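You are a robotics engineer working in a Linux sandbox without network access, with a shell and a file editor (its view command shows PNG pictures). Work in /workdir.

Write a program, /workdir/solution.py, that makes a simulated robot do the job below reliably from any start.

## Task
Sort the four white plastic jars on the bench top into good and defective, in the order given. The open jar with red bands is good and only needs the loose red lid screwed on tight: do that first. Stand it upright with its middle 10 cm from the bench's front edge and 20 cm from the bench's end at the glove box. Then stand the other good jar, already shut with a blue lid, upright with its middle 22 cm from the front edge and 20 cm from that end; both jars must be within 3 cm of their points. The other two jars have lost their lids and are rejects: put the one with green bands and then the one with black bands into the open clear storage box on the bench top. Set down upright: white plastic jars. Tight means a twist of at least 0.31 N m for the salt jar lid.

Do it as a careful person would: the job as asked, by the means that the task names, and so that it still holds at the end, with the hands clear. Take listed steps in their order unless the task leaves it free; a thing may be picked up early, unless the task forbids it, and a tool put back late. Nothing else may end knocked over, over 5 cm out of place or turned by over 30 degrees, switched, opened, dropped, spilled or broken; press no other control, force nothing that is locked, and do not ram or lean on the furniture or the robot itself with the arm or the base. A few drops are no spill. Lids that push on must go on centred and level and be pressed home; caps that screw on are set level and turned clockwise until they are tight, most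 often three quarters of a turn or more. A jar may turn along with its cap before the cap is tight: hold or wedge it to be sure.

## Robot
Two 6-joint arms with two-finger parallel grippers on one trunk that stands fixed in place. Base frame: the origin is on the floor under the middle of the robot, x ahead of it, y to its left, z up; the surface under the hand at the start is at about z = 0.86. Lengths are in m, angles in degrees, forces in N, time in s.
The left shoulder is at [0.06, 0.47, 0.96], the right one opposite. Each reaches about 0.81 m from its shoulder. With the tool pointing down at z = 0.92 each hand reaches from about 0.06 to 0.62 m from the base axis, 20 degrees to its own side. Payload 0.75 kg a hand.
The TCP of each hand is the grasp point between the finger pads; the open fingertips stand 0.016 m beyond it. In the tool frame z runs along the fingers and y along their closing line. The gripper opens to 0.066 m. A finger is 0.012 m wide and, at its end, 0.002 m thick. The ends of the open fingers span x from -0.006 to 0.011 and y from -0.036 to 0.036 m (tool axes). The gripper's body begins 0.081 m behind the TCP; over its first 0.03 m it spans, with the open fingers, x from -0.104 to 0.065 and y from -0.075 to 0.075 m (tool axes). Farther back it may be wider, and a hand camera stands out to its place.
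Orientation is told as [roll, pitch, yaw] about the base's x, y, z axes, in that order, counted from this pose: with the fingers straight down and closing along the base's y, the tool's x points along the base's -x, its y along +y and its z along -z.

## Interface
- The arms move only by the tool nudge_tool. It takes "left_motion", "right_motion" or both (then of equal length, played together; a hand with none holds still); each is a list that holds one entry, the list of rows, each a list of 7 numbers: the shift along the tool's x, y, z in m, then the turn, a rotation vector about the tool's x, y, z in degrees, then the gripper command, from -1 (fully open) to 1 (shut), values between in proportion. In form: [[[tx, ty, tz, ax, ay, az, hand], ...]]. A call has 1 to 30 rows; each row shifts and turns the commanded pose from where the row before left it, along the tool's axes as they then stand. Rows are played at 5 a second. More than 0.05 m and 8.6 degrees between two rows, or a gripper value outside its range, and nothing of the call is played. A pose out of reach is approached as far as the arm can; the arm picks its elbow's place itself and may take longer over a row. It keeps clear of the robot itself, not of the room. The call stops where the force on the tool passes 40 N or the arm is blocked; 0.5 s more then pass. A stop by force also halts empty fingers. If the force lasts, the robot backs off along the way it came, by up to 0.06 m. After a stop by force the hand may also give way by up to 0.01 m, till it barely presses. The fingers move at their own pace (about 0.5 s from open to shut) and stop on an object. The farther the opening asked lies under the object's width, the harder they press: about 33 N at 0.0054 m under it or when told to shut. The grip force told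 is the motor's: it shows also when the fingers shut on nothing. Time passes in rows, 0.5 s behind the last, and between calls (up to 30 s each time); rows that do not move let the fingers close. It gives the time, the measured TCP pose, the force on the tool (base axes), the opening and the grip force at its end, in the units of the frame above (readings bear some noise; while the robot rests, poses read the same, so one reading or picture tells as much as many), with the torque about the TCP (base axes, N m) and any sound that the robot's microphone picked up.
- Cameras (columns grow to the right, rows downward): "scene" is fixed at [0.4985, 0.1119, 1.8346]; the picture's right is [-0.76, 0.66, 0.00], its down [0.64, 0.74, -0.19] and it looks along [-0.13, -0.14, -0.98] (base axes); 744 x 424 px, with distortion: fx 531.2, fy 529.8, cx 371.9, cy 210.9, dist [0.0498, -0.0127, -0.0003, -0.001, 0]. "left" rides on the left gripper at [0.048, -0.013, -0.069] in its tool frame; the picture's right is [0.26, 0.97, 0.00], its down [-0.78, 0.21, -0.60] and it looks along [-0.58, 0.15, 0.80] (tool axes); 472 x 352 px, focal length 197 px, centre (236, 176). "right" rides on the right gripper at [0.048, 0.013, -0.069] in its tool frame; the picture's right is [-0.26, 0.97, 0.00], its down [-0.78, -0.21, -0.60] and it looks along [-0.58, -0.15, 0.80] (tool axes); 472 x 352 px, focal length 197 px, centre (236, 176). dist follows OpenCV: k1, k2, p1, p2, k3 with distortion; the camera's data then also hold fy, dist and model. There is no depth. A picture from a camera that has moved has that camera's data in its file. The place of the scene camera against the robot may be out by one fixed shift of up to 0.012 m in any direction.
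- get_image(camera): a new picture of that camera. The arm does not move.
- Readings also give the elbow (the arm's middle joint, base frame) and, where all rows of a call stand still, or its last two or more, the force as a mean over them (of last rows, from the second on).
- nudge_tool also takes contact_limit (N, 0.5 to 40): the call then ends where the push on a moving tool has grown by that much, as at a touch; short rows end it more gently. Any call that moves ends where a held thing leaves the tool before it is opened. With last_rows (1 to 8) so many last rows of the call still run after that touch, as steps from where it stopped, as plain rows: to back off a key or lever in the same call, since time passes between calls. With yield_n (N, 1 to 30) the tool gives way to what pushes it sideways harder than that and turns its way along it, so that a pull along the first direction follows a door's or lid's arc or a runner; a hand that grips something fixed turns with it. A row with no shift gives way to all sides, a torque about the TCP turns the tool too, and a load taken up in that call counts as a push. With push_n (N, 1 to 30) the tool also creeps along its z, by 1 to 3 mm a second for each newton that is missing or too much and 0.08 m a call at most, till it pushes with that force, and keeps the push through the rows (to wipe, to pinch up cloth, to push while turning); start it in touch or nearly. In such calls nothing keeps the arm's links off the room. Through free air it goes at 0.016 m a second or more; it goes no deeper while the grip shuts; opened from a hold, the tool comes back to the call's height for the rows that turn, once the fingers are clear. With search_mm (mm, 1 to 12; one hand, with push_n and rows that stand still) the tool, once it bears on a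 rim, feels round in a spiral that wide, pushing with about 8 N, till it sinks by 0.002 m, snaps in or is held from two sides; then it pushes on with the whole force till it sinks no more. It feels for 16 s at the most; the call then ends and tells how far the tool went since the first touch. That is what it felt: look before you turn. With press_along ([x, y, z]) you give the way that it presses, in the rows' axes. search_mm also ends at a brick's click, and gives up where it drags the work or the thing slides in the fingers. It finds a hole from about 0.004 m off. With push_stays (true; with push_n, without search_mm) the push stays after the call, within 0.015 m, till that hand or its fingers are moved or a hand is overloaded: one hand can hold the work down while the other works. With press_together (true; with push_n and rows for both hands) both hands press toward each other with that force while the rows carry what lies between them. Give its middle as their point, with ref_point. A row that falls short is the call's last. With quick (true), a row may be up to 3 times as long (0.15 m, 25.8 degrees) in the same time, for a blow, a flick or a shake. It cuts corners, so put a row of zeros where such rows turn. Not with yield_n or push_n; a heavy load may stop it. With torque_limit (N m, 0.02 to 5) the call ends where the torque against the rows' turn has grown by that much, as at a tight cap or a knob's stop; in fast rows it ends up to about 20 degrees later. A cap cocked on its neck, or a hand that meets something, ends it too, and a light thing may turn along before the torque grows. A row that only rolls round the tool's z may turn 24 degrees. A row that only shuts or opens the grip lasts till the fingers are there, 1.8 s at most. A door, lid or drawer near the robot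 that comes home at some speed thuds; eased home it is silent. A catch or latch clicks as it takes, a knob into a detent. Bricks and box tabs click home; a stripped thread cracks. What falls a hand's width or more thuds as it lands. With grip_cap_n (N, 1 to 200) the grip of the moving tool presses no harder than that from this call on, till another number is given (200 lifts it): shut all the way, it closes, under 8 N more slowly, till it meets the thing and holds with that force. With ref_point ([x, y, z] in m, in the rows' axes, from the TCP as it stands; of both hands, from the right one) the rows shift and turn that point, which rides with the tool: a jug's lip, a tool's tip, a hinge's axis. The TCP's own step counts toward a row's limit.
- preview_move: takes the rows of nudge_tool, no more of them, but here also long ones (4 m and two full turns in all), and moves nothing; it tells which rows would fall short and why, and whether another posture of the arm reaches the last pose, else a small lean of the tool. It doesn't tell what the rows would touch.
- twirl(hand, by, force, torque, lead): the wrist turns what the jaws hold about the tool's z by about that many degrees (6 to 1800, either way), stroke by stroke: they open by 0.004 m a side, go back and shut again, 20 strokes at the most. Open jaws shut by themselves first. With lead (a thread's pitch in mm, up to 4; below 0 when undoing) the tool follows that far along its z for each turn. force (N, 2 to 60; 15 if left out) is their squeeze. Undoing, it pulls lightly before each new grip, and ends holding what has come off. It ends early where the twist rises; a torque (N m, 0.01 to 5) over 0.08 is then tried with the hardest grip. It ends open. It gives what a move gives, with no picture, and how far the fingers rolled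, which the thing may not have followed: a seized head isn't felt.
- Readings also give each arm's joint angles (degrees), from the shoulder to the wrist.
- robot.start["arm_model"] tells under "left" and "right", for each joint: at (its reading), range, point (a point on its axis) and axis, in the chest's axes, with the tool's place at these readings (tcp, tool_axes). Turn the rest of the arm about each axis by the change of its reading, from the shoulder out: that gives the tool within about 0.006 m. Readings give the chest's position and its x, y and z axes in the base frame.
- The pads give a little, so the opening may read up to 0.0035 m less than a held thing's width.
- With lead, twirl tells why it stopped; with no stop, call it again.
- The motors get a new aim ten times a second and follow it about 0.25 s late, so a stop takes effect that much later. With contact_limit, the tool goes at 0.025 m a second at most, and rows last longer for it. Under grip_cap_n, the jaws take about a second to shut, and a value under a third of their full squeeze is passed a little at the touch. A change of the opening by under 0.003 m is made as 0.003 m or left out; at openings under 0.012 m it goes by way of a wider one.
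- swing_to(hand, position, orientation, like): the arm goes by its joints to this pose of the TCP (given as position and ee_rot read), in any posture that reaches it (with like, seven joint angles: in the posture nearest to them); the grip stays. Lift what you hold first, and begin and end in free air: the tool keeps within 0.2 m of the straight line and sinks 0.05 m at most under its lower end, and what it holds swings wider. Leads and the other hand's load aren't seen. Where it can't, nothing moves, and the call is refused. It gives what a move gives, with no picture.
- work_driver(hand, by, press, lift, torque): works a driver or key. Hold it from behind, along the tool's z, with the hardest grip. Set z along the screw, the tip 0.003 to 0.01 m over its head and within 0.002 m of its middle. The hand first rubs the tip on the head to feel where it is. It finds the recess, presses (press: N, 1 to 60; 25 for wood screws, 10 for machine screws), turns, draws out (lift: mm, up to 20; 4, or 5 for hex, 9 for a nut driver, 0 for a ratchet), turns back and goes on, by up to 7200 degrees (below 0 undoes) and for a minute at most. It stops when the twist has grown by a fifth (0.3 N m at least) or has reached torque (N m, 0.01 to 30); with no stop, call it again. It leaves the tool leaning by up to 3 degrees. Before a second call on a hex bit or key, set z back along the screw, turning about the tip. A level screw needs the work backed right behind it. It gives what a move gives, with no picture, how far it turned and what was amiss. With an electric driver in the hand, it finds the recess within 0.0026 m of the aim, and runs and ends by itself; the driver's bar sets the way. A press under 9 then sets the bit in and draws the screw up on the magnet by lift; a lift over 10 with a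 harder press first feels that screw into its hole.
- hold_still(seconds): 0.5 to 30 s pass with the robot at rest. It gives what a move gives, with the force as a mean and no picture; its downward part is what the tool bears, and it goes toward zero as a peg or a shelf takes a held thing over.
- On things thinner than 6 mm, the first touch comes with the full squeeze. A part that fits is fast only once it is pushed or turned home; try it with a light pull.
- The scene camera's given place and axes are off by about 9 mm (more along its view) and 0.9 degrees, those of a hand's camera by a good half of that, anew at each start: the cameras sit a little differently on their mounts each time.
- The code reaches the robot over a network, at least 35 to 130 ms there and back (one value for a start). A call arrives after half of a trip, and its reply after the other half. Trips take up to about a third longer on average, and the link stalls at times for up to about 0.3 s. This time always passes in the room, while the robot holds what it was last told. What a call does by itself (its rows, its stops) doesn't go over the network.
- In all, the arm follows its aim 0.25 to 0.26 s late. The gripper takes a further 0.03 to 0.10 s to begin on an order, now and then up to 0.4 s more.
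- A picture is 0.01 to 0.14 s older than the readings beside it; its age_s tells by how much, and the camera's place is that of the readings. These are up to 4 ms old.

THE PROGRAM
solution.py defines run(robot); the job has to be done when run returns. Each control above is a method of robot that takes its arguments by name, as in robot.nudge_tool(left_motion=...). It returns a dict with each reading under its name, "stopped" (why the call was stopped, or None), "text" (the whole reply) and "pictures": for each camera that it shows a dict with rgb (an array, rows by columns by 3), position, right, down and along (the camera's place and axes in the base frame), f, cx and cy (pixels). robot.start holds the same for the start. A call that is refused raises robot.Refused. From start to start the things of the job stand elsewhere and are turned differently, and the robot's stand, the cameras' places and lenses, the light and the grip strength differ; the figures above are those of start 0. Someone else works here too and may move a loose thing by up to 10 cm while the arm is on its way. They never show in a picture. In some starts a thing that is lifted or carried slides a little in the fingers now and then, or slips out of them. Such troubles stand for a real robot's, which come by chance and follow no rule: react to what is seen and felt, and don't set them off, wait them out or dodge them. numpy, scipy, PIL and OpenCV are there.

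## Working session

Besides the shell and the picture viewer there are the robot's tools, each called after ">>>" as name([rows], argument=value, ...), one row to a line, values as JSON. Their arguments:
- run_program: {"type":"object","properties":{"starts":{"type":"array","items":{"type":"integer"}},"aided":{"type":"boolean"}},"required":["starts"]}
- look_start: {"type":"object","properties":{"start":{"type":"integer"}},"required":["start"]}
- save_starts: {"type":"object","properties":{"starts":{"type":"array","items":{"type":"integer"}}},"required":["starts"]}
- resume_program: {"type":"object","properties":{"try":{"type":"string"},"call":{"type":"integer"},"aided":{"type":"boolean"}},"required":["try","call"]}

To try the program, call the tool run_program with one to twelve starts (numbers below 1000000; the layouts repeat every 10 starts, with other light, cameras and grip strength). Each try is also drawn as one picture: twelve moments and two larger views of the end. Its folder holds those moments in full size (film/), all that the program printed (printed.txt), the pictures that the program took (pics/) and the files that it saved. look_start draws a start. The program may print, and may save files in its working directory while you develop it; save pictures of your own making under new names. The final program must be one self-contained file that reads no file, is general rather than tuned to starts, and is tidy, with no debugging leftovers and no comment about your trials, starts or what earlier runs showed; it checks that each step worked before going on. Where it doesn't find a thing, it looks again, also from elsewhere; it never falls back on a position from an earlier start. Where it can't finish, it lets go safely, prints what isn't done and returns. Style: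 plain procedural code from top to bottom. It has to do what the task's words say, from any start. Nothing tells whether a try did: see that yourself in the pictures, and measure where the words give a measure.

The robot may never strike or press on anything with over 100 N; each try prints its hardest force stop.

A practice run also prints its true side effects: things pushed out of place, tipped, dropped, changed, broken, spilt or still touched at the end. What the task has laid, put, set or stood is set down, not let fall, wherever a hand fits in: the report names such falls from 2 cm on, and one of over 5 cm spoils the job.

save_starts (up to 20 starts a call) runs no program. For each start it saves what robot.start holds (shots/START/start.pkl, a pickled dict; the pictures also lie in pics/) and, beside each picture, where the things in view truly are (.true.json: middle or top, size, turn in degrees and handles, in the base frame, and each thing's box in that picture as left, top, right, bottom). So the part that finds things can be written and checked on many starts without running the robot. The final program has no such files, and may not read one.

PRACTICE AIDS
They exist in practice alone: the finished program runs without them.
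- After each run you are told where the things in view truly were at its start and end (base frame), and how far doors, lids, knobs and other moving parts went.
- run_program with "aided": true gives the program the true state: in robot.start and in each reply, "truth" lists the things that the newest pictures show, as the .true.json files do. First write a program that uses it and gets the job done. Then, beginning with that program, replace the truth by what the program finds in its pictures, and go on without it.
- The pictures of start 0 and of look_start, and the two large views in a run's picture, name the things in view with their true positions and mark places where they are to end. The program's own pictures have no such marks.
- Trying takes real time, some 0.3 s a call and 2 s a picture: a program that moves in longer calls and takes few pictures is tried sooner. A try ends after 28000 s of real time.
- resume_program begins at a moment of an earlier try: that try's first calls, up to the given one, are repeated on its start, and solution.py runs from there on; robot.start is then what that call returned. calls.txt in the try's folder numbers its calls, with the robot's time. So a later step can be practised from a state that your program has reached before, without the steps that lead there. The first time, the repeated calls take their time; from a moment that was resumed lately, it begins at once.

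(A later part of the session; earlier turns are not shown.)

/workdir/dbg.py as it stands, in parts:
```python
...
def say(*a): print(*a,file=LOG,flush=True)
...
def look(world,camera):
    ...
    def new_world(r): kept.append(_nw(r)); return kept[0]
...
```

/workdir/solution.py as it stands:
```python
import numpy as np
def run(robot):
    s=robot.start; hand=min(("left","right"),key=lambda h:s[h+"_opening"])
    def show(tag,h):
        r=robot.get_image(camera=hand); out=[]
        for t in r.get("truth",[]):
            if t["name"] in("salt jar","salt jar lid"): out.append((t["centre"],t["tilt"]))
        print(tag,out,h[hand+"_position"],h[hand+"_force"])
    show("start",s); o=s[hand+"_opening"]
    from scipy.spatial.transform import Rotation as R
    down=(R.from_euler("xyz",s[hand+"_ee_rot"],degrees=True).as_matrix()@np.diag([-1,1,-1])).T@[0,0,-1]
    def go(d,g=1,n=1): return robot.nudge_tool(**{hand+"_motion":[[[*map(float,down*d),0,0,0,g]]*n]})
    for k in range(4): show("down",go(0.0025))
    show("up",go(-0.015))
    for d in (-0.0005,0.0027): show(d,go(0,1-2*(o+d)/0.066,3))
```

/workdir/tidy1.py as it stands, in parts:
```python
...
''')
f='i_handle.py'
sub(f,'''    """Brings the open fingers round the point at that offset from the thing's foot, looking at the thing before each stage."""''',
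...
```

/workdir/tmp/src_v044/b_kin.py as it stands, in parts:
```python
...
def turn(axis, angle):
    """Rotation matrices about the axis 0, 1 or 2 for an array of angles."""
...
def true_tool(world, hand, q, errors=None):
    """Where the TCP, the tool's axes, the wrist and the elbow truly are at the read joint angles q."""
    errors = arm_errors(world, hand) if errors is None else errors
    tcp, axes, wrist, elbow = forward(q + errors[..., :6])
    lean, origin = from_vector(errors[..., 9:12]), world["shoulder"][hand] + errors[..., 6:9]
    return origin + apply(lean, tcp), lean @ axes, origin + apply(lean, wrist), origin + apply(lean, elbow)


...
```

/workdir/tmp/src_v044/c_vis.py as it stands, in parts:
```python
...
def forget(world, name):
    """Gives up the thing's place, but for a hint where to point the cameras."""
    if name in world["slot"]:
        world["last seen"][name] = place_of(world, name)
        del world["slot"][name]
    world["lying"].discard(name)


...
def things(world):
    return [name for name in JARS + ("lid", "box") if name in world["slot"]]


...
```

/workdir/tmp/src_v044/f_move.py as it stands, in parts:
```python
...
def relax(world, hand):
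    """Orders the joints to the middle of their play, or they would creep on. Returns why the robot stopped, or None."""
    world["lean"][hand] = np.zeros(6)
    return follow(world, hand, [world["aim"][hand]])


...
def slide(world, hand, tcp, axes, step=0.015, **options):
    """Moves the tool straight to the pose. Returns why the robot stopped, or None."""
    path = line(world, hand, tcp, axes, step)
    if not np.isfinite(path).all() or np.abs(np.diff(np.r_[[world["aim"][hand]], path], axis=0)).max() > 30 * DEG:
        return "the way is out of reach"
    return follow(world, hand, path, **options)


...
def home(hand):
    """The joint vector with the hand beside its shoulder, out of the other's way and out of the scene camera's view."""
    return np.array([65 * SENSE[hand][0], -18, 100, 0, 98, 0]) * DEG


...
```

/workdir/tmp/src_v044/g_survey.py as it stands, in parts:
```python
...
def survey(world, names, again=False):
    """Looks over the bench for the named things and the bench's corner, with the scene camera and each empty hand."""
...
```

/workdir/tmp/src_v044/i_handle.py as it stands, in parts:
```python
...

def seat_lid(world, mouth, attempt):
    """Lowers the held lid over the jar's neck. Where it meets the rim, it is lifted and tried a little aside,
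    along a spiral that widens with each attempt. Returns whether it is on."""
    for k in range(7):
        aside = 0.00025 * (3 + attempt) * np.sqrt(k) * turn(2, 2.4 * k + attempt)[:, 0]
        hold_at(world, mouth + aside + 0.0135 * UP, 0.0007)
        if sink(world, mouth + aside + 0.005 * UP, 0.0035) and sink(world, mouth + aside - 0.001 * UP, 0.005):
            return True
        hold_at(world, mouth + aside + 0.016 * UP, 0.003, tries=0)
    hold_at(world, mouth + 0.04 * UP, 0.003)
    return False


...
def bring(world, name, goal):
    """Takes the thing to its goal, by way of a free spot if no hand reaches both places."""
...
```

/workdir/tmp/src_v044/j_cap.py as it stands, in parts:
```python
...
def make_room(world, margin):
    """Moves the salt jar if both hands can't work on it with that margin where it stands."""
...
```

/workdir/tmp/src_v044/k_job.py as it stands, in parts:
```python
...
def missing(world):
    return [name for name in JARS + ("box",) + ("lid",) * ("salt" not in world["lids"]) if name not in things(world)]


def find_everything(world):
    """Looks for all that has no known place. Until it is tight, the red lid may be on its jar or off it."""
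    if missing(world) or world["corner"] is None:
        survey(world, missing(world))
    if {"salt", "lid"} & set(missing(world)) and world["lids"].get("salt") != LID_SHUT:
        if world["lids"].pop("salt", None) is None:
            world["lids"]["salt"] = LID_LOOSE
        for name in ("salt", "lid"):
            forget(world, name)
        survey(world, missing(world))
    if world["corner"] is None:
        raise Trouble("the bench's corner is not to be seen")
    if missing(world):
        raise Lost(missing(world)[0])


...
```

>>> resume_program(try="021_start418", call=66, aided=true)

```text
start 418: the program ran to its end; ended at 78 s after 15 calls; force stops 0; side effects: none; picture: runs/048_start418/film.png
truly, at the start (base frame, m): salt jar middle [0.42, 0.195, 0.906], turned 80.0 degrees; front strip of the bench top [0.37, -0.5, 0.86], turned -90.0 degrees; alumina jar middle [0.592, 0.177, 0.906], turned 118.0 degrees; zirconia jar middle [0.625, 0.019, 0.906], turned -156.0 degrees; top storage box middle [0.355, -0.239, 0.911], turned -3.0 degrees; carbon black jar middle [0.443, 0.008, 0.906], turned -99.0 degrees; argon refill valve middle [0.633, 0.347, 1.025], turned to -0.0 degrees (shut 0.0, open 90.0); airlock door clamp middle [0.643, 0.195, 1.1], turned to -0.0 degrees (shut 0.0, open 90.0); salt jar lid middle [0.376, 0.11, 0.868], turned -90.0 degrees; alumina jar lid middle [0.592, 0.177, 0.948], turned 118.0 degrees; vacuum valve middle [0.633, 0.482, 1.025], turned to -0.0 degrees (shut 0.0, open 90.0); teaspoon middle [0.54, -0.37, 0.867], turned -86.0 degrees; box lamp button middle [0.657, 0.347, 0.925], slid to -0.0 (shut 0.0, open 0.002); sponge middle [0.646, 0.29, 0.877]; balance tare button middle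 [0.652, -0.4, 0.917], slid to -0.0 (shut 0.0, open 0.002); vacuum pump button middle [0.657, 0.48, 0.925], slid to -0.0 (shut 0.0, open 0.002)
truly, at the end (base frame, m): salt jar middle [0.419, 0.199, 0.906], turned 78.0 degrees; front strip of the bench top [0.37, -0.5, 0.86], turned -90.0 degrees; alumina jar middle [0.592, 0.177, 0.906], turned 118.0 degrees; zirconia jar middle [0.625, 0.019, 0.906], turned -156.0 degrees; top storage box middle [0.355, -0.239, 0.911], turned -3.0 degrees; carbon black jar middle [0.443, 0.008, 0.906], turned -99.0 degrees; salt jar lid middle [0.419, 0.199, 0.951], turned -90.0 degrees; alumina jar lid middle [0.592, 0.177, 0.948], turned 118.0 degrees; airlock door clamp middle [0.643, 0.195, 1.1], turned to -0.0 degrees (shut 0.0, open 90.0); sponge middle [0.646, 0.29, 0.877]; argon refill valve middle [0.633, 0.347, 1.025], turned to -0.0 degrees (shut 0.0, open 90.0); box lamp button middle [0.657, 0.347, 0.925], slid to -0.0 (shut 0.0, open 0.002); marker pen middle [0.636, 0.45, 0.869], turned -82.0 degrees; vacuum valve middle [0.633, 0.482, 1.025], turned to -0.0 degrees (shut 0.0, open 90.0); vacuum pump button middle [0.657, 0.48, 0.925], slid to -0.0 (shut 0.0, open 0.002)
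truly, parts that move: argon refill valve turns from 0 (shut) to 90 (open) degrees: -0 at the start, -0 to -0 on the way, -0 at the end; airlock door clamp turns from 0 (shut) to 90 (open) degrees: -0 at the start, -0 to -0 on the way, -0 at the end; vacuum valve turns from 0 (shut) to 90 (open) degrees: -0 at the start, -0 to -0 on the way, -0 at the end; box lamp button slides from 0 (shut) to 2 (open) mm: -0 at the start, -0 to -0 on the way, -0 at the end; balance tare button slides from 0 (shut) to 2 (open) mm: -0 at the start, -0 to -0 on the way, -0 at the end; vacuum pump button slides from 0 (shut) to 2 (open) mm: -0 at the start, -0 to -0 on the way, -0 at the end; airlock door turns from 0 (shut) to 100 (open) degrees: 0 at the start, 0 to 0 on the way, 0 at the end
start [([0.42, 0.195, 0.907], 1), ([0.422, 0.193, 0.954], 8)] [0.4206, 0.1843, 0.9664] [6.8, -5.1, 14.8]
down [([0.422, 0.195, 0.908], 3), ([0.422, 0.192, 0.953], 3)] [0.4207, 0.1838, 0.9646] [5.3, -3.9, 16.3]
down [([0.422, 0.195, 0.908], 3), ([0.421, 0.193, 0.952], 3)] [0.4207, 0.184, 0.9645] [7.9, -5.6, 21.7]
down [([0.422, 0.195, 0.908], 3), ([0.421, 0.193, 0.952], 3)] [0.4207, 0.1841, 0.9644] [5.7, -4.9, 23.5]
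down [([0.422, 0.195, 0.908], 3), ([0.421, 0.193, 0.952], 3)] [0.4205, 0.1843, 0.9644] [5.8, -4.8, 24.6]
up [([0.42, 0.197, 0.908], 3), ([0.42, 0.195, 0.952], 3)] [0.4185, 0.1859, 0.9647] [-11.2, 10.1, -2.6]
-0.0005 [([0.419, 0.197, 0.908], 3), ([0.42, 0.195, 0.952], 3)] [0.4184, 0.186, 0.9648] [3.4, -2.9, 1.5]
0.0027 [([0.419, 0.199, 0.906], 0), ([0.419, 0.199, 0.951], 0)] [0.4184, 0.186, 0.9647] [3.1, -2.9, 1.7]
```

```bash
cd /workdir; python3 - <<'EOF'
def sub(f,a,b,n=1):
    s=open('src/'+f).read(); assert s.count(a)==n,(f,a,s.count(a)); open('src/'+f,'w').write(s.replace(a,b))
sub('i_handle.py','''def seat_lid(world, mouth, attempt):''','''def press_level(world, hand):
    """Presses the lid onto the neck, or it might stay cocked and spring off when it is let go."""
    tcp, axes = true_tool(world, hand, world["aim"][hand])[:2]
    slide(world, hand, tcp - 0.0055 * UP, axes, 0.002)
    relax(world, hand)


def seat_lid(world, mouth, attempt):''')
sub('i_handle.py','''- 0.001 * UP, 0.005):
            return True''','''- 0.001 * UP, 0.005):
            press_level(world, world["held"]["hand"])
            return True''')
sub('k_job.py','''    """Looks for all that has no known place. Until it is tight, the red lid may be on its jar or off it."""
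    if missing(world) or world["corner"] is None:
        survey(world, missing(world))
    if {"salt", "lid"} & set(missing(world)) and world["lids"].get("salt") != LID_SHUT:
        if world["lids"].pop("salt", None) is None:
            world["lids"]["salt"] = LID_LOOSE
        for name in ("salt", "lid"):
            forget(world, name)
        survey(world, missing(world))
''','''    """Looks for all that has no known place. Until it is tight, the red lid is sought on the bench, then on its jar."""
    if "salt" in missing(world) and world["lids"].get("salt") == LID_LOOSE:
        del world["lids"]["salt"]
    if missing(world) or world["corner"] is None:
        survey(world, missing(world))
    if "lid" in missing(world):
        world["lids"]["salt"] = LID_LOOSE
        forget(world, "salt")
        survey(world, missing(world))
''')
EOF
cat > exp2.py <<'EOF'
# ---- dev only: provoke a cocked lid, and watch the press
_pl=press_level
def both(world,hand,tag):
    look(world,hand); say('   LID',tag,[(TRUTH[n]['centre'][2],TRUTH[n]['tilt']) for n in('lid','salt') if n in TRUTH],np.array(world['reply'][hand+'_force']))
def press_level(world,hand):
    both(world,hand,'before'); _pl(world,hand); both(world,hand,'after')
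_sl=seat_lid
def seat_lid(world,mouth,attempt):
    h=HEADINGS[world['held']['grip'][2]]; return _sl(world,mouth+(attempt==0)*0.0011*(-1)**int(world['reply']['clock']*10)*turn(2,h)[:,0],attempt)
def _run(robot):
    world=new_world(robot); find_everything(world); make_room(world,.92); bring(world,'lid','mouth'); both(world,min(HANDS,key=lambda h:-np.abs(world['q'][h]-home(h)).max()),'released')
    if int(world['reply']['clock'])%3==0: forget(world,'salt'); find_everything(world); say('   LID refound',world['lids'],things(world))
EOF
bash build.sh dbg.py exp2.py; awk 'length>120' src/*.py
```

```text
(no output)
```

>>> run_program(starts=[541,543,544,545,547,548,549,551], aided=true)

```text
start 541: the program ran to its end; ended at 96 s after 93 calls; force stops 0; side effects: none; picture: runs/049_start541/film.png
truly, at the start (base frame, m): salt jar middle [0.316, 0.092, 0.906], turned -176.0 degrees; front strip of the bench top [0.37, -0.5, 0.86], turned -90.0 degrees; alumina jar middle [0.515, 0.073, 0.906], turned -114.0 degrees; zirconia jar middle [0.513, -0.062, 0.906], turned -71.0 degrees; top storage box middle [0.342, -0.296, 0.911], turned 24.0 degrees; carbon black jar middle [0.355, -0.083, 0.906], turned -105.0 degrees; salt jar lid middle [0.29, 0.0, 0.868], turned -90.0 degrees; alumina jar lid middle [0.515, 0.073, 0.948], turned -114.0 degrees; airlock door clamp middle [0.643, 0.195, 1.1], turned to -0.0 degrees (shut 0.0, open 90.0); sponge middle [0.56, 0.18, 0.876]
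truly, at the end (base frame, m): salt jar middle [0.316, 0.091, 0.906], turned -176.0 degrees; front strip of the bench top [0.37, -0.5, 0.86], turned -90.0 degrees; alumina jar middle [0.515, 0.073, 0.906], turned -114.0 degrees; zirconia jar middle [0.513, -0.062, 0.906], turned -71.0 degrees; top storage box middle [0.342, -0.296, 0.911], turned 24.0 degrees; carbon black jar middle [0.355, -0.083, 0.906], turned -105.0 degrees; salt jar lid middle [0.316, 0.091, 0.951], turned -90.0 degrees; alumina jar lid middle [0.515, 0.073, 0.948], turned -114.0 degrees; sponge middle [0.56, 0.18, 0.876]; airlock door clamp middle [0.643, 0.195, 1.1], turned to -0.0 degrees (shut 0.0, open 90.0); marker pen middle [0.55, 0.34, 0.869], turned -82.0 degrees; box lamp button middle [0.657, 0.347, 0.925], slid to -0.0 (shut 0.0, open 0.002)
truly, parts that move: airlock door clamp turns from 0 (shut) to 90 (open) degrees: -0 at the start, -0 to -0 on the way, -0 at the end; argon refill valve turns from 0 (shut) to 90 (open) degrees: -0 at the start, -0 to -0 on the way, -0 at the end; vacuum valve turns from 0 (shut) to 90 (open) degrees: -0 at the start, -0 to -0 on the way, -0 at the end; box lamp button slides from 0 (shut) to 2 (open) mm: -0 at the start, -0 to -0 on the way, -0 at the end; balance tare button slides from 0 (shut) to 2 (open) mm: -0 at the start, -0 to -0 on the way, -0 at the end

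start 543: the program ran to its end; ended at 239 s after 254 calls; force stops 0; side effects: none; picture: runs/049_start543/film.png
truly, at the start (base frame, m): salt jar middle [0.385, 0.126, 0.906], turned 118.0 degrees; front strip of the bench top [0.42, -0.55, 0.86], turned -90.0 degrees; alumina jar middle [0.541, 0.096, 0.906], turned -33.0 degrees; zirconia jar middle [0.537, -0.053, 0.906], turned -177.0 degrees; top storage box middle [0.396, -0.299, 0.911], turned 109.0 degrees; carbon black jar middle [0.382, -0.084, 0.906], turned -130.0 degrees; salt jar lid middle [0.34, 0.027, 0.868], turned -90.0 degrees; alumina jar lid middle [0.541, 0.096, 0.948], turned -33.0 degrees; teaspoon middle [0.59, -0.42, 0.867], turned -86.0 degrees; airlock door clamp middle [0.693, 0.145, 1.1], turned to -0.0 degrees (shut 0.0, open 90.0); sponge middle [0.61, 0.207, 0.876]; argon refill valve middle [0.683, 0.297, 1.025], turned to -0.0 degrees (shut 0.0, open 90.0)
truly, at the end (base frame, m): salt jar middle [0.385, 0.126, 0.906], turned 118.0 degrees; front strip of the bench top [0.42, -0.55, 0.86], turned -90.0 degrees; alumina jar middle [0.541, 0.096, 0.906], turned -33.0 degrees; zirconia jar middle [0.537, -0.053, 0.906], turned -177.0 degrees; top storage box middle [0.396, -0.299, 0.911], turned 109.0 degrees; carbon black jar middle [0.382, -0.084, 0.906], turned -130.0 degrees; salt jar lid middle [0.385, 0.126, 0.952], turned -89.0 degrees; alumina jar lid middle [0.541, 0.096, 0.948], turned -33.0 degrees; sponge middle [0.61, 0.207, 0.876]; airlock door clamp middle [0.693, 0.145, 1.1], turned to -0.0 degrees (shut 0.0, open 90.0); argon refill valve middle [0.683, 0.297, 1.025], turned to -0.0 degrees (shut 0.0, open 90.0); marker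 pen middle [0.6, 0.367, 0.869], turned -82.0 degrees; box lamp button middle [0.707, 0.297, 0.925], slid to -0.0 (shut 0.0, open 0.002); vacuum valve middle [0.683, 0.432, 1.025], turned to -0.0 degrees (shut 0.0, open 90.0)
truly, parts that move: airlock door clamp turns from 0 (shut) to 90 (open) degrees: -0 at the start, -0 to -0 on the way, -0 at the end; argon refill valve turns from 0 (shut) to 90 (open) degrees: -0 at the start, -0 to -0 on the way, -0 at the end; box lamp button slides from 0 (shut) to 2 (open) mm: -0 at the start, -0 to -0 on the way, -0 at the end; vacuum valve turns from 0 (shut) to 90 (open) degrees: -0 at the start, -0 to -0 on the way, -0 at the end; vacuum pump button slides from 0 (shut) to 2 (open) mm: -0 at the start, -0 to -0 on the way, -0 at the end

start 544: the program ran to its end; ended at 179 s after 194 calls; force stops 0; side effects: none; picture: runs/049_start544/film.png
truly, at the start (base frame, m): salt jar middle [0.348, 0.051, 0.906], turned -4.0 degrees; front strip of the bench top [0.37, -0.6, 0.86], turned -90.0 degrees; alumina jar middle [0.513, 0.028, 0.906], turned -12.0 degrees; zirconia jar middle [0.498, -0.108, 0.906], turned -78.0 degrees; top storage box middle [0.333, -0.363, 0.911], turned -144.0 degrees; carbon black jar middle [0.35, -0.146, 0.906], turned -90.0 degrees; salt jar lid middle [0.29, -0.046, 0.868], turned -90.0 degrees; alumina jar lid middle [0.513, 0.028, 0.948], turned -12.0 degrees; airlock door clamp middle [0.643, 0.095, 1.1], turned to -0.0 degrees (shut 0.0, open 90.0); sponge middle [0.56, 0.134, 0.876]; argon refill valve middle [0.633, 0.247, 1.025], turned to -0.0 degrees (shut 0.0, open 90.0); marker pen middle [0.55, 0.294, 0.869], turned -82.0 degrees
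truly, at the end (base frame, m): salt jar middle [0.351, 0.046, 0.906], turned -5.0 degrees; front strip of the bench top [0.37, -0.6, 0.86], turned -90.0 degrees; alumina jar middle [0.513, 0.028, 0.906], turned -12.0 degrees; zirconia jar middle [0.498, -0.108, 0.906], turned -78.0 degrees; top storage box middle [0.333, -0.363, 0.911], turned -144.0 degrees; carbon black jar middle [0.35, -0.146, 0.906], turned -90.0 degrees; salt jar lid middle [0.351, 0.046, 0.952], turned -70.0 degrees; alumina jar lid middle [0.513, 0.028, 0.948], turned -12.0 degrees; sponge middle [0.56, 0.134, 0.876]; airlock door clamp middle [0.643, 0.095, 1.1], turned to -0.0 degrees (shut 0.0, open 90.0); argon refill valve middle [0.633, 0.247, 1.025], turned to -0.0 degrees (shut 0.0, open 90.0); marker pen middle [0.55, 0.294, 0.869], turned -82.0 degrees; box lamp button middle [0.657, 0.247, 0.925], slid to -0.0 (shut 0.0, open 0.002); vacuum valve middle [0.633, 0.382, 1.025], turned to -0.0 degrees (shut 0.0, open 90.0)
truly, parts that move: airlock door clamp turns from 0 (shut) to 90 (open) degrees: -0 at the start, -0 to -0 on the way, -0 at the end; argon refill valve turns from 0 (shut) to 90 (open) degrees: -0 at the start, -0 to -0 on the way, -0 at the end; box lamp button slides from 0 (shut) to 2 (open) mm: -0 at the start, -0 to -0 on the way, -0 at the end; vacuum valve turns from 0 (shut) to 90 (open) degrees: -0 at the start, -0 to -0 on the way, -0 at the end; vacuum pump button slides from 0 (shut) to 2 (open) mm: -0 at the start, -0 to -0 on the way, -0 at the end

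start 545: the program ran to its end; ended at 221 s after 203 calls; force stops 0; side effects: none; picture: runs/049_start545/film.png
truly, at the start (base frame, m): salt jar middle [0.395, 0.095, 0.906], turned 139.0 degrees; front strip of the bench top [0.37, -0.6, 0.86], turned -90.0 degrees; alumina jar middle [0.575, 0.072, 0.906], turned -127.0 degrees; zirconia jar middle [0.576, -0.071, 0.906], turned -153.0 degrees; top storage box middle [0.377, -0.314, 0.911], turned -24.0 degrees; carbon black jar middle [0.399, -0.092, 0.906], turned 127.0 degrees; salt jar lid middle [0.348, 0.01, 0.868], turned -90.0 degrees; alumina jar lid middle [0.575, 0.072, 0.948], turned -127.0 degrees; airlock door clamp middle [0.643, 0.095, 1.1], turned to -0.0 degrees (shut 0.0, open 90.0); argon refill valve middle [0.633, 0.247, 1.025], turned to -0.0 degrees (shut 0.0, open 90.0); vacuum valve middle [0.633, 0.382, 1.025], turned to -0.0 degrees (shut 0.0, open 90.0); sponge middle [0.618, 0.19, 0.876]; box lamp button middle [0.657, 0.247, 0.925], slid to -0.0 (shut 0.0, open 0.002); marker pen middle [0.608, 0.35, 0.869], turned -82.0 degrees
truly, at the end (base frame, m): salt jar middle [0.396, 0.095, 0.906], turned 140.0 degrees; front strip of the bench top [0.37, -0.6, 0.86], turned -90.0 degrees; alumina jar middle [0.575, 0.072, 0.906], turned -127.0 degrees; zirconia jar middle [0.576, -0.071, 0.906], turned -153.0 degrees; top storage box middle [0.377, -0.314, 0.911], turned -24.0 degrees; carbon black jar middle [0.399, -0.092, 0.906], turned 127.0 degrees; salt jar lid middle [0.396, 0.095, 0.951], turned -91.0 degrees
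truly, parts that move: airlock door clamp turns from 0 (shut) to 90 (open) degrees: -0 at the start, -0 to -0 on the way, -0 at the end; argon refill valve turns from 0 (shut) to 90 (open) degrees: -0 at the start, -0 to -0 on the way, -0 at the end; vacuum valve turns from 0 (shut) to 90 (open) degrees: -0 at the start, -0 to -0 on the way, -0 at the end; box lamp button slides from 0 (shut) to 2 (open) mm: -0 at the start, -0 to -0 on the way, -0 at the end; vacuum pump button slides from 0 (shut) to 2 (open) mm: -0 at the start, -0 to -0 on the way, -0 at the end

start 547: the program ran to its end; ended at 84 s after 83 calls; force stops 0; side effects: none; picture: runs/049_start547/film.png
truly, at the start (base frame, m): salt jar middle [0.431, 0.19, 0.906], turned 25.0 degrees; front strip of the bench top [0.37, -0.5, 0.86], turned -90.0 degrees; alumina jar middle [0.609, 0.154, 0.906], turned -14.0 degrees; zirconia jar middle [0.584, 0.044, 0.906], turned -127.0 degrees; top storage box middle [0.428, -0.154, 0.911], turned 80.0 degrees; carbon black jar middle [0.441, 0.022, 0.906], turned 106.0 degrees; salt jar lid middle [0.385, 0.11, 0.868], turned -90.0 degrees; airlock door clamp middle [0.643, 0.195, 1.1], turned to -0.0 degrees (shut 0.0, open 90.0); argon refill valve middle [0.633, 0.347, 1.025], turned to -0.0 degrees (shut 0.0, open 90.0); teaspoon middle [0.54, -0.37, 0.867], turned -86.0 degrees; alumina jar lid middle [0.609, 0.154, 0.948], turned -14.0 degrees; vacuum valve middle [0.633, 0.482, 1.025], turned to -0.0 degrees (shut 0.0, open 90.0); box lamp button middle [0.657, 0.347, 0.925], slid to -0.0 (shut 0.0, open 0.002); balance tare button middle [0.652, -0.4, 0.917], slid to -0.0 (shut 0.0, open 0.002); sponge middle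 [0.655, 0.29, 0.877]
truly, at the end (base frame, m): salt jar middle [0.444, 0.189, 0.906], turned 25.0 degrees; front strip of the bench top [0.37, -0.5, 0.86], turned -90.0 degrees; alumina jar middle [0.609, 0.154, 0.906], turned -14.0 degrees; zirconia jar middle [0.584, 0.044, 0.906], turned -127.0 degrees; top storage box middle [0.428, -0.154, 0.911], turned 80.0 degrees; carbon black jar middle [0.441, 0.022, 0.906], turned 106.0 degrees; salt jar lid middle [0.444, 0.189, 0.951], turned -90.0 degrees; alumina jar lid middle [0.609, 0.154, 0.948], turned -14.0 degrees; airlock door clamp middle [0.643, 0.195, 1.1], turned to -0.0 degrees (shut 0.0, open 90.0); argon refill valve middle [0.633, 0.347, 1.025], turned to -0.0 degrees (shut 0.0, open 90.0); sponge middle [0.655, 0.29, 0.877]; box lamp button middle [0.657, 0.347, 0.925], slid to -0.0 (shut 0.0, open 0.002); marker pen middle [0.645, 0.45, 0.869], turned -82.0 degrees; petri dish middle [0.77, 0.03, 0.867], turned -90.0 degrees; airlock door middle [0.855, 0.216, 1.1], turned to 0.0 degrees (shut 0.0, open 100.0)
truly, parts that move: airlock door clamp turns from 0 (shut) to 90 (open) degrees: -0 at the start, -0 to -0 on the way, -0 at the end; argon refill valve turns from 0 (shut) to 90 (open) degrees: -0 at the start, -0 to -0 on the way, -0 at the end; vacuum valve turns from 0 (shut) to 90 (open) degrees: -0 at the start, -0 to -0 on the way, -0 at the end; box lamp button slides from 0 (shut) to 2 (open) mm: -0 at the start, -0 to -0 on the way, -0 at the end; balance tare button slides from 0 (shut) to 2 (open) mm: -0 at the start, -0 to -0 on the way, -0 at the end; vacuum pump button slides from 0 (shut) to 2 (open) mm: -0 at the start, -0 to -0 on the way, -0 at the end; airlock door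 turns from 0 (shut) to 100 (open) degrees: 0 at the start, 0 to 0 on the way, 0 at the end

start 548: the program ran to its end; ended at 227 s after 219 calls; force stops 0; side effects: none; picture: runs/049_start548/film.png
truly, at the start (base frame, m): salt jar middle [0.42, 0.195, 0.906], turned 80.0 degrees; front strip of the bench top [0.37, -0.5, 0.86], turned -90.0 degrees; alumina jar middle [0.592, 0.177, 0.906], turned 118.0 degrees; zirconia jar middle [0.625, 0.019, 0.906], turned -156.0 degrees; top storage box middle [0.355, -0.239, 0.911], turned -3.0 degrees; carbon black jar middle [0.443, 0.008, 0.906], turned -99.0 degrees; salt jar lid middle [0.376, 0.11, 0.868], turned -90.0 degrees; airlock door clamp middle [0.643, 0.195, 1.1], turned to -0.0 degrees (shut 0.0, open 90.0); alumina jar lid middle [0.592, 0.177, 0.948], turned 118.0 degrees; teaspoon middle [0.54, -0.37, 0.867], turned -86.0 degrees; argon refill valve middle [0.633, 0.347, 1.025], turned to -0.0 degrees (shut 0.0, open 90.0); balance tare button middle [0.652, -0.4, 0.917], slid to -0.0 (shut 0.0, open 0.002)
truly, at the end (base frame, m): salt jar middle [0.421, 0.196, 0.906], turned 79.0 degrees; front strip of the bench top [0.37, -0.5, 0.86], turned -90.0 degrees; alumina jar middle [0.592, 0.177, 0.906], turned 118.0 degrees; zirconia jar middle [0.625, 0.019, 0.906], turned -156.0 degrees; top storage box middle [0.355, -0.239, 0.911], turned -3.0 degrees; carbon black jar middle [0.443, 0.008, 0.906], turned -99.0 degrees; salt jar lid middle [0.421, 0.196, 0.952], turned -90.0 degrees; alumina jar lid middle [0.592, 0.177, 0.948], turned 118.0 degrees
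truly, parts that move: airlock door clamp turns from 0 (shut) to 90 (open) degrees: -0 at the start, -0 to -0 on the way, -0 at the end; argon refill valve turns from 0 (shut) to 90 (open) degrees: -0 at the start, -0 to -0 on the way, -0 at the end; balance tare button slides from 0 (shut) to 2 (open) mm: -0 at the start, -0 to -0 on the way, -0 at the end; box lamp button slides from 0 (shut) to 2 (open) mm: -0 at the start, -0 to -0 on the way, -0 at the end; vacuum valve turns from 0 (shut) to 90 (open) degrees: -0 at the start, -0 to -0 on the way, -0 at the end; vacuum pump button slides from 0 (shut) to 2 (open) mm: -0 at the start, -0 to -0 on the way, -0 at the end

start 549: the program ran to its end; ended at 242 s after 226 calls; force stops 0; side effects: none; picture: runs/049_start549/film.png
truly, at the start (base frame, m): salt jar middle [0.344, 0.125, 0.906], turned 82.0 degrees; front strip of the bench top [0.37, -0.5, 0.86], turned -90.0 degrees; alumina jar middle [0.522, 0.091, 0.906], turned -101.0 degrees; zirconia jar middle [0.519, -0.036, 0.906], turned 43.0 degrees; top storage box middle [0.367, -0.199, 0.911], turned -80.0 degrees; carbon black jar middle [0.35, -0.029, 0.906], turned -8.0 degrees; salt jar lid middle [0.29, 0.044, 0.868], turned -90.0 degrees; alumina jar lid middle [0.522, 0.091, 0.948], turned -101.0 degrees; airlock door clamp middle [0.643, 0.195, 1.1], turned to -0.0 degrees (shut 0.0, open 90.0); sponge middle [0.56, 0.224, 0.876]; teaspoon middle [0.54, -0.37, 0.867], turned -86.0 degrees; argon refill valve middle [0.633, 0.347, 1.025], turned to -0.0 degrees (shut 0.0, open 90.0); marker pen middle [0.55, 0.384, 0.869], turned -82.0 degrees; balance tare button middle [0.652, -0.4, 0.917], slid to -0.0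 (shut 0.0, open 0.002)
truly, at the end (base frame, m): salt jar middle [0.343, 0.124, 0.906], turned 82.0 degrees; front strip of the bench top [0.37, -0.5, 0.86], turned -90.0 degrees; alumina jar middle [0.522, 0.091, 0.906], turned -101.0 degrees; zirconia jar middle [0.519, -0.036, 0.906], turned 43.0 degrees; top storage box middle [0.367, -0.199, 0.911], turned -80.0 degrees; carbon black jar middle [0.35, -0.029, 0.906], turned -8.0 degrees; salt jar lid middle [0.343, 0.124, 0.951], turned -90.0 degrees; alumina jar lid middle [0.522, 0.091, 0.948], turned -101.0 degrees
truly, parts that move: airlock door clamp turns from 0 (shut) to 90 (open) degrees: -0 at the start, -0 to -0 on the way, -0 at the end; argon refill valve turns from 0 (shut) to 90 (open) degrees: -0 at the start, -0 to -0 on the way, -0 at the end; balance tare button slides from 0 (shut) to 2 (open) mm: -0 at the start, -0 to -0 on the way, -0 at the end; box lamp button slides from 0 (shut) to 2 (open) mm: -0 at the start, -0 to -0 on the way, -0 at the end; vacuum valve turns from 0 (shut) to 90 (open) degrees: -0 at the start, -0 to -0 on the way, -0 at the end; vacuum pump button slides from 0 (shut) to 2 (open) mm: -0 at the start, -0 to -0 on the way, -0 at the end

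start 551: the program ran to its end; ended at 382 s after 355 calls; force stops 0; side effects: none; picture: runs/049_start551/film.png
truly, at the start (base frame, m): salt jar middle [0.316, 0.092, 0.906], turned -176.0 degrees; front strip of the bench top [0.37, -0.5, 0.86], turned -90.0 degrees; alumina jar middle [0.515, 0.073, 0.906], turned -114.0 degrees; zirconia jar middle [0.513, -0.062, 0.906], turned -71.0 degrees; top storage box middle [0.342, -0.296, 0.911], turned 24.0 degrees; carbon black jar middle [0.355, -0.083, 0.906], turned -105.0 degrees; salt jar lid middle [0.29, 0.0, 0.868], turned -90.0 degrees; alumina jar lid middle [0.515, 0.073, 0.948], turned -114.0 degrees; airlock door clamp middle [0.643, 0.195, 1.1], turned to -0.0 degrees (shut 0.0, open 90.0); sponge middle [0.56, 0.18, 0.876]; argon refill valve middle [0.633, 0.347, 1.025], turned to -0.0 degrees (shut 0.0, open 90.0); marker pen middle [0.55, 0.34, 0.869], turned -82.0 degrees
truly, at the end (base frame, m): salt jar middle [0.316, 0.093, 0.906], turned -177.0 degrees; front strip of the bench top [0.37, -0.5, 0.86], turned -90.0 degrees; alumina jar middle [0.515, 0.073, 0.906], turned -114.0 degrees; zirconia jar middle [0.513, -0.062, 0.906], turned -71.0 degrees; top storage box middle [0.342, -0.296, 0.911], turned 24.0 degrees; carbon black jar middle [0.355, -0.083, 0.906], turned -105.0 degrees; salt jar lid middle [0.316, 0.093, 0.951], turned -90.0 degrees; alumina jar lid middle [0.515, 0.073, 0.948], turned -114.0 degrees
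truly, parts that move: airlock door clamp turns from 0 (shut) to 90 (open) degrees: -0 at the start, -0 to -0 on the way, -0 at the end; argon refill valve turns from 0 (shut) to 90 (open) degrees: -0 at the start, -0 to -0 on the way, -0 at the end; vacuum valve turns from 0 (shut) to 90 (open) degrees: -0 at the start, -0 to -0 on the way, -0 at the end; box lamp button slides from 0 (shut) to 2 (open) mm: -0 at the start, -0 to -0 on the way, -0 at the end; vacuum pump button slides from 0 (shut) to 2 (open) mm: -0 at the start, -0 to -0 on the way, -0 at the end; balance tare button slides from 0 (shut) to 2 (open) mm: -0 at the start, -0 to -0 on the way, -0 at the end
```

```bash
cd /workdir && grep -h "LID\|!!" runs/049_start5*/dbg.txt | cut -c1-200 | head -80
```

```text
   LID before [(0.952, 0), (0.907, 0)] [ 1.2 -1.0 -0.3]
   LID after [(0.952, 0), (0.907, 0)] [ 1.5 -1.7  5.4]
   LID released [(0.951, 0), (0.906, 0)] [-0.4  0.0 -9.7]
   LID before [(0.952, 0), (0.907, 0)] [ 1.6  0.2 -2.4]
   LID after [(0.952, 0), (0.907, 0)] [-3.1  2.2  0.7]
   LID released [(0.952, 0), (0.906, 0)] [-0.2  0.1 -7.8]
   LID before [(0.952, 0), (0.907, 0)] [ 1.1 -0.7  3.3]
   LID after [(0.952, 1), (0.907, 0)] [ 3.8 -3.2 10.9]
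   LID released [(0.952, 0), (0.906, 0)] [ 2.9 -4.7 -5.2]
   LID before [(0.952, 1), (0.907, 1)] [  5.6 -10.4  10.8]
   LID after [(0.952, 0), (0.907, 0)] [-0.3  0.1  9.4]
   LID released [(0.951, 0), (0.906, 0)] [ 1.0 -0.8 -7.8]
   LID refound {'blue': 0.08, 'salt': 0.083} ['salt', 'blue', 'green', 'black', 'box']
   LID before [(0.952, 0), (0.907, 0)] [ 5.3 -5.1  3.0]
   LID after [(0.952, 0), (0.907, 0)] [ 2.9 -3.1  7.7]
   LID released [(0.951, 0), (0.906, 0)] [ 0.6 -0.1 -7.5]
   LID before [(0.952, 1), (0.907, 1)] [ 1.7  0.3  5.6]
   LID after [(0.952, 1), (0.907, 1)] [ 4.7 -3.1 13.3]
   LID released [(0.952, 0), (0.906, 0)] [ 1.2 -1.2 -7.1]
   LID refound {'blue': 0.08, 'salt': 0.083} ['salt', 'blue', 'green', 'black', 'box']
   LID before [(0.952, 1), (0.907, 1)] [ 3.1 -2.2 -0.5]
   LID after [(0.952, 1), (0.907, 0)] [  6.3 -11.7   9.4]
   LID released [(0.951, 0), (0.906, 0)] [ 1.3 -1.0 -7.8]
   LID refound {'blue': 0.08, 'salt': 0.083} ['salt', 'blue', 'green', 'black', 'box']
   LID before [(0.952, 1), (0.907, 0)] [ 1.5 -2.6  1.3]
   LID after [(0.952, 1), (0.907, 1)] [  8.8 -10.5  13.0]
   LID released [(0.951, 0), (0.906, 0)] [-0.4  2.1 -9.7]
   LID refound {'blue': 0.08, 'salt': 0.083} ['salt', 'blue', 'green', 'black', 'box']
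```

```bash
cd /workdir; cat build.sh; wc -l src/*.py
```

```text
cd /workdir; cat src/*.py $@ > solution.py; python3 -c "import ast;ast.parse(open('solution.py').read())"
   56 src/a_head.py
  105 src/b_kin.py
  544 src/c_vis.py
   97 src/d_clear.py
   75 src/e_state.py
  157 src/f_move.py
  176 src/g_survey.py
  140 src/h_plan.py
  187 src/i_handle.py
  104 src/j_cap.py
   92 src/j_right.py
  108 src/k_job.py
 1841 total
```

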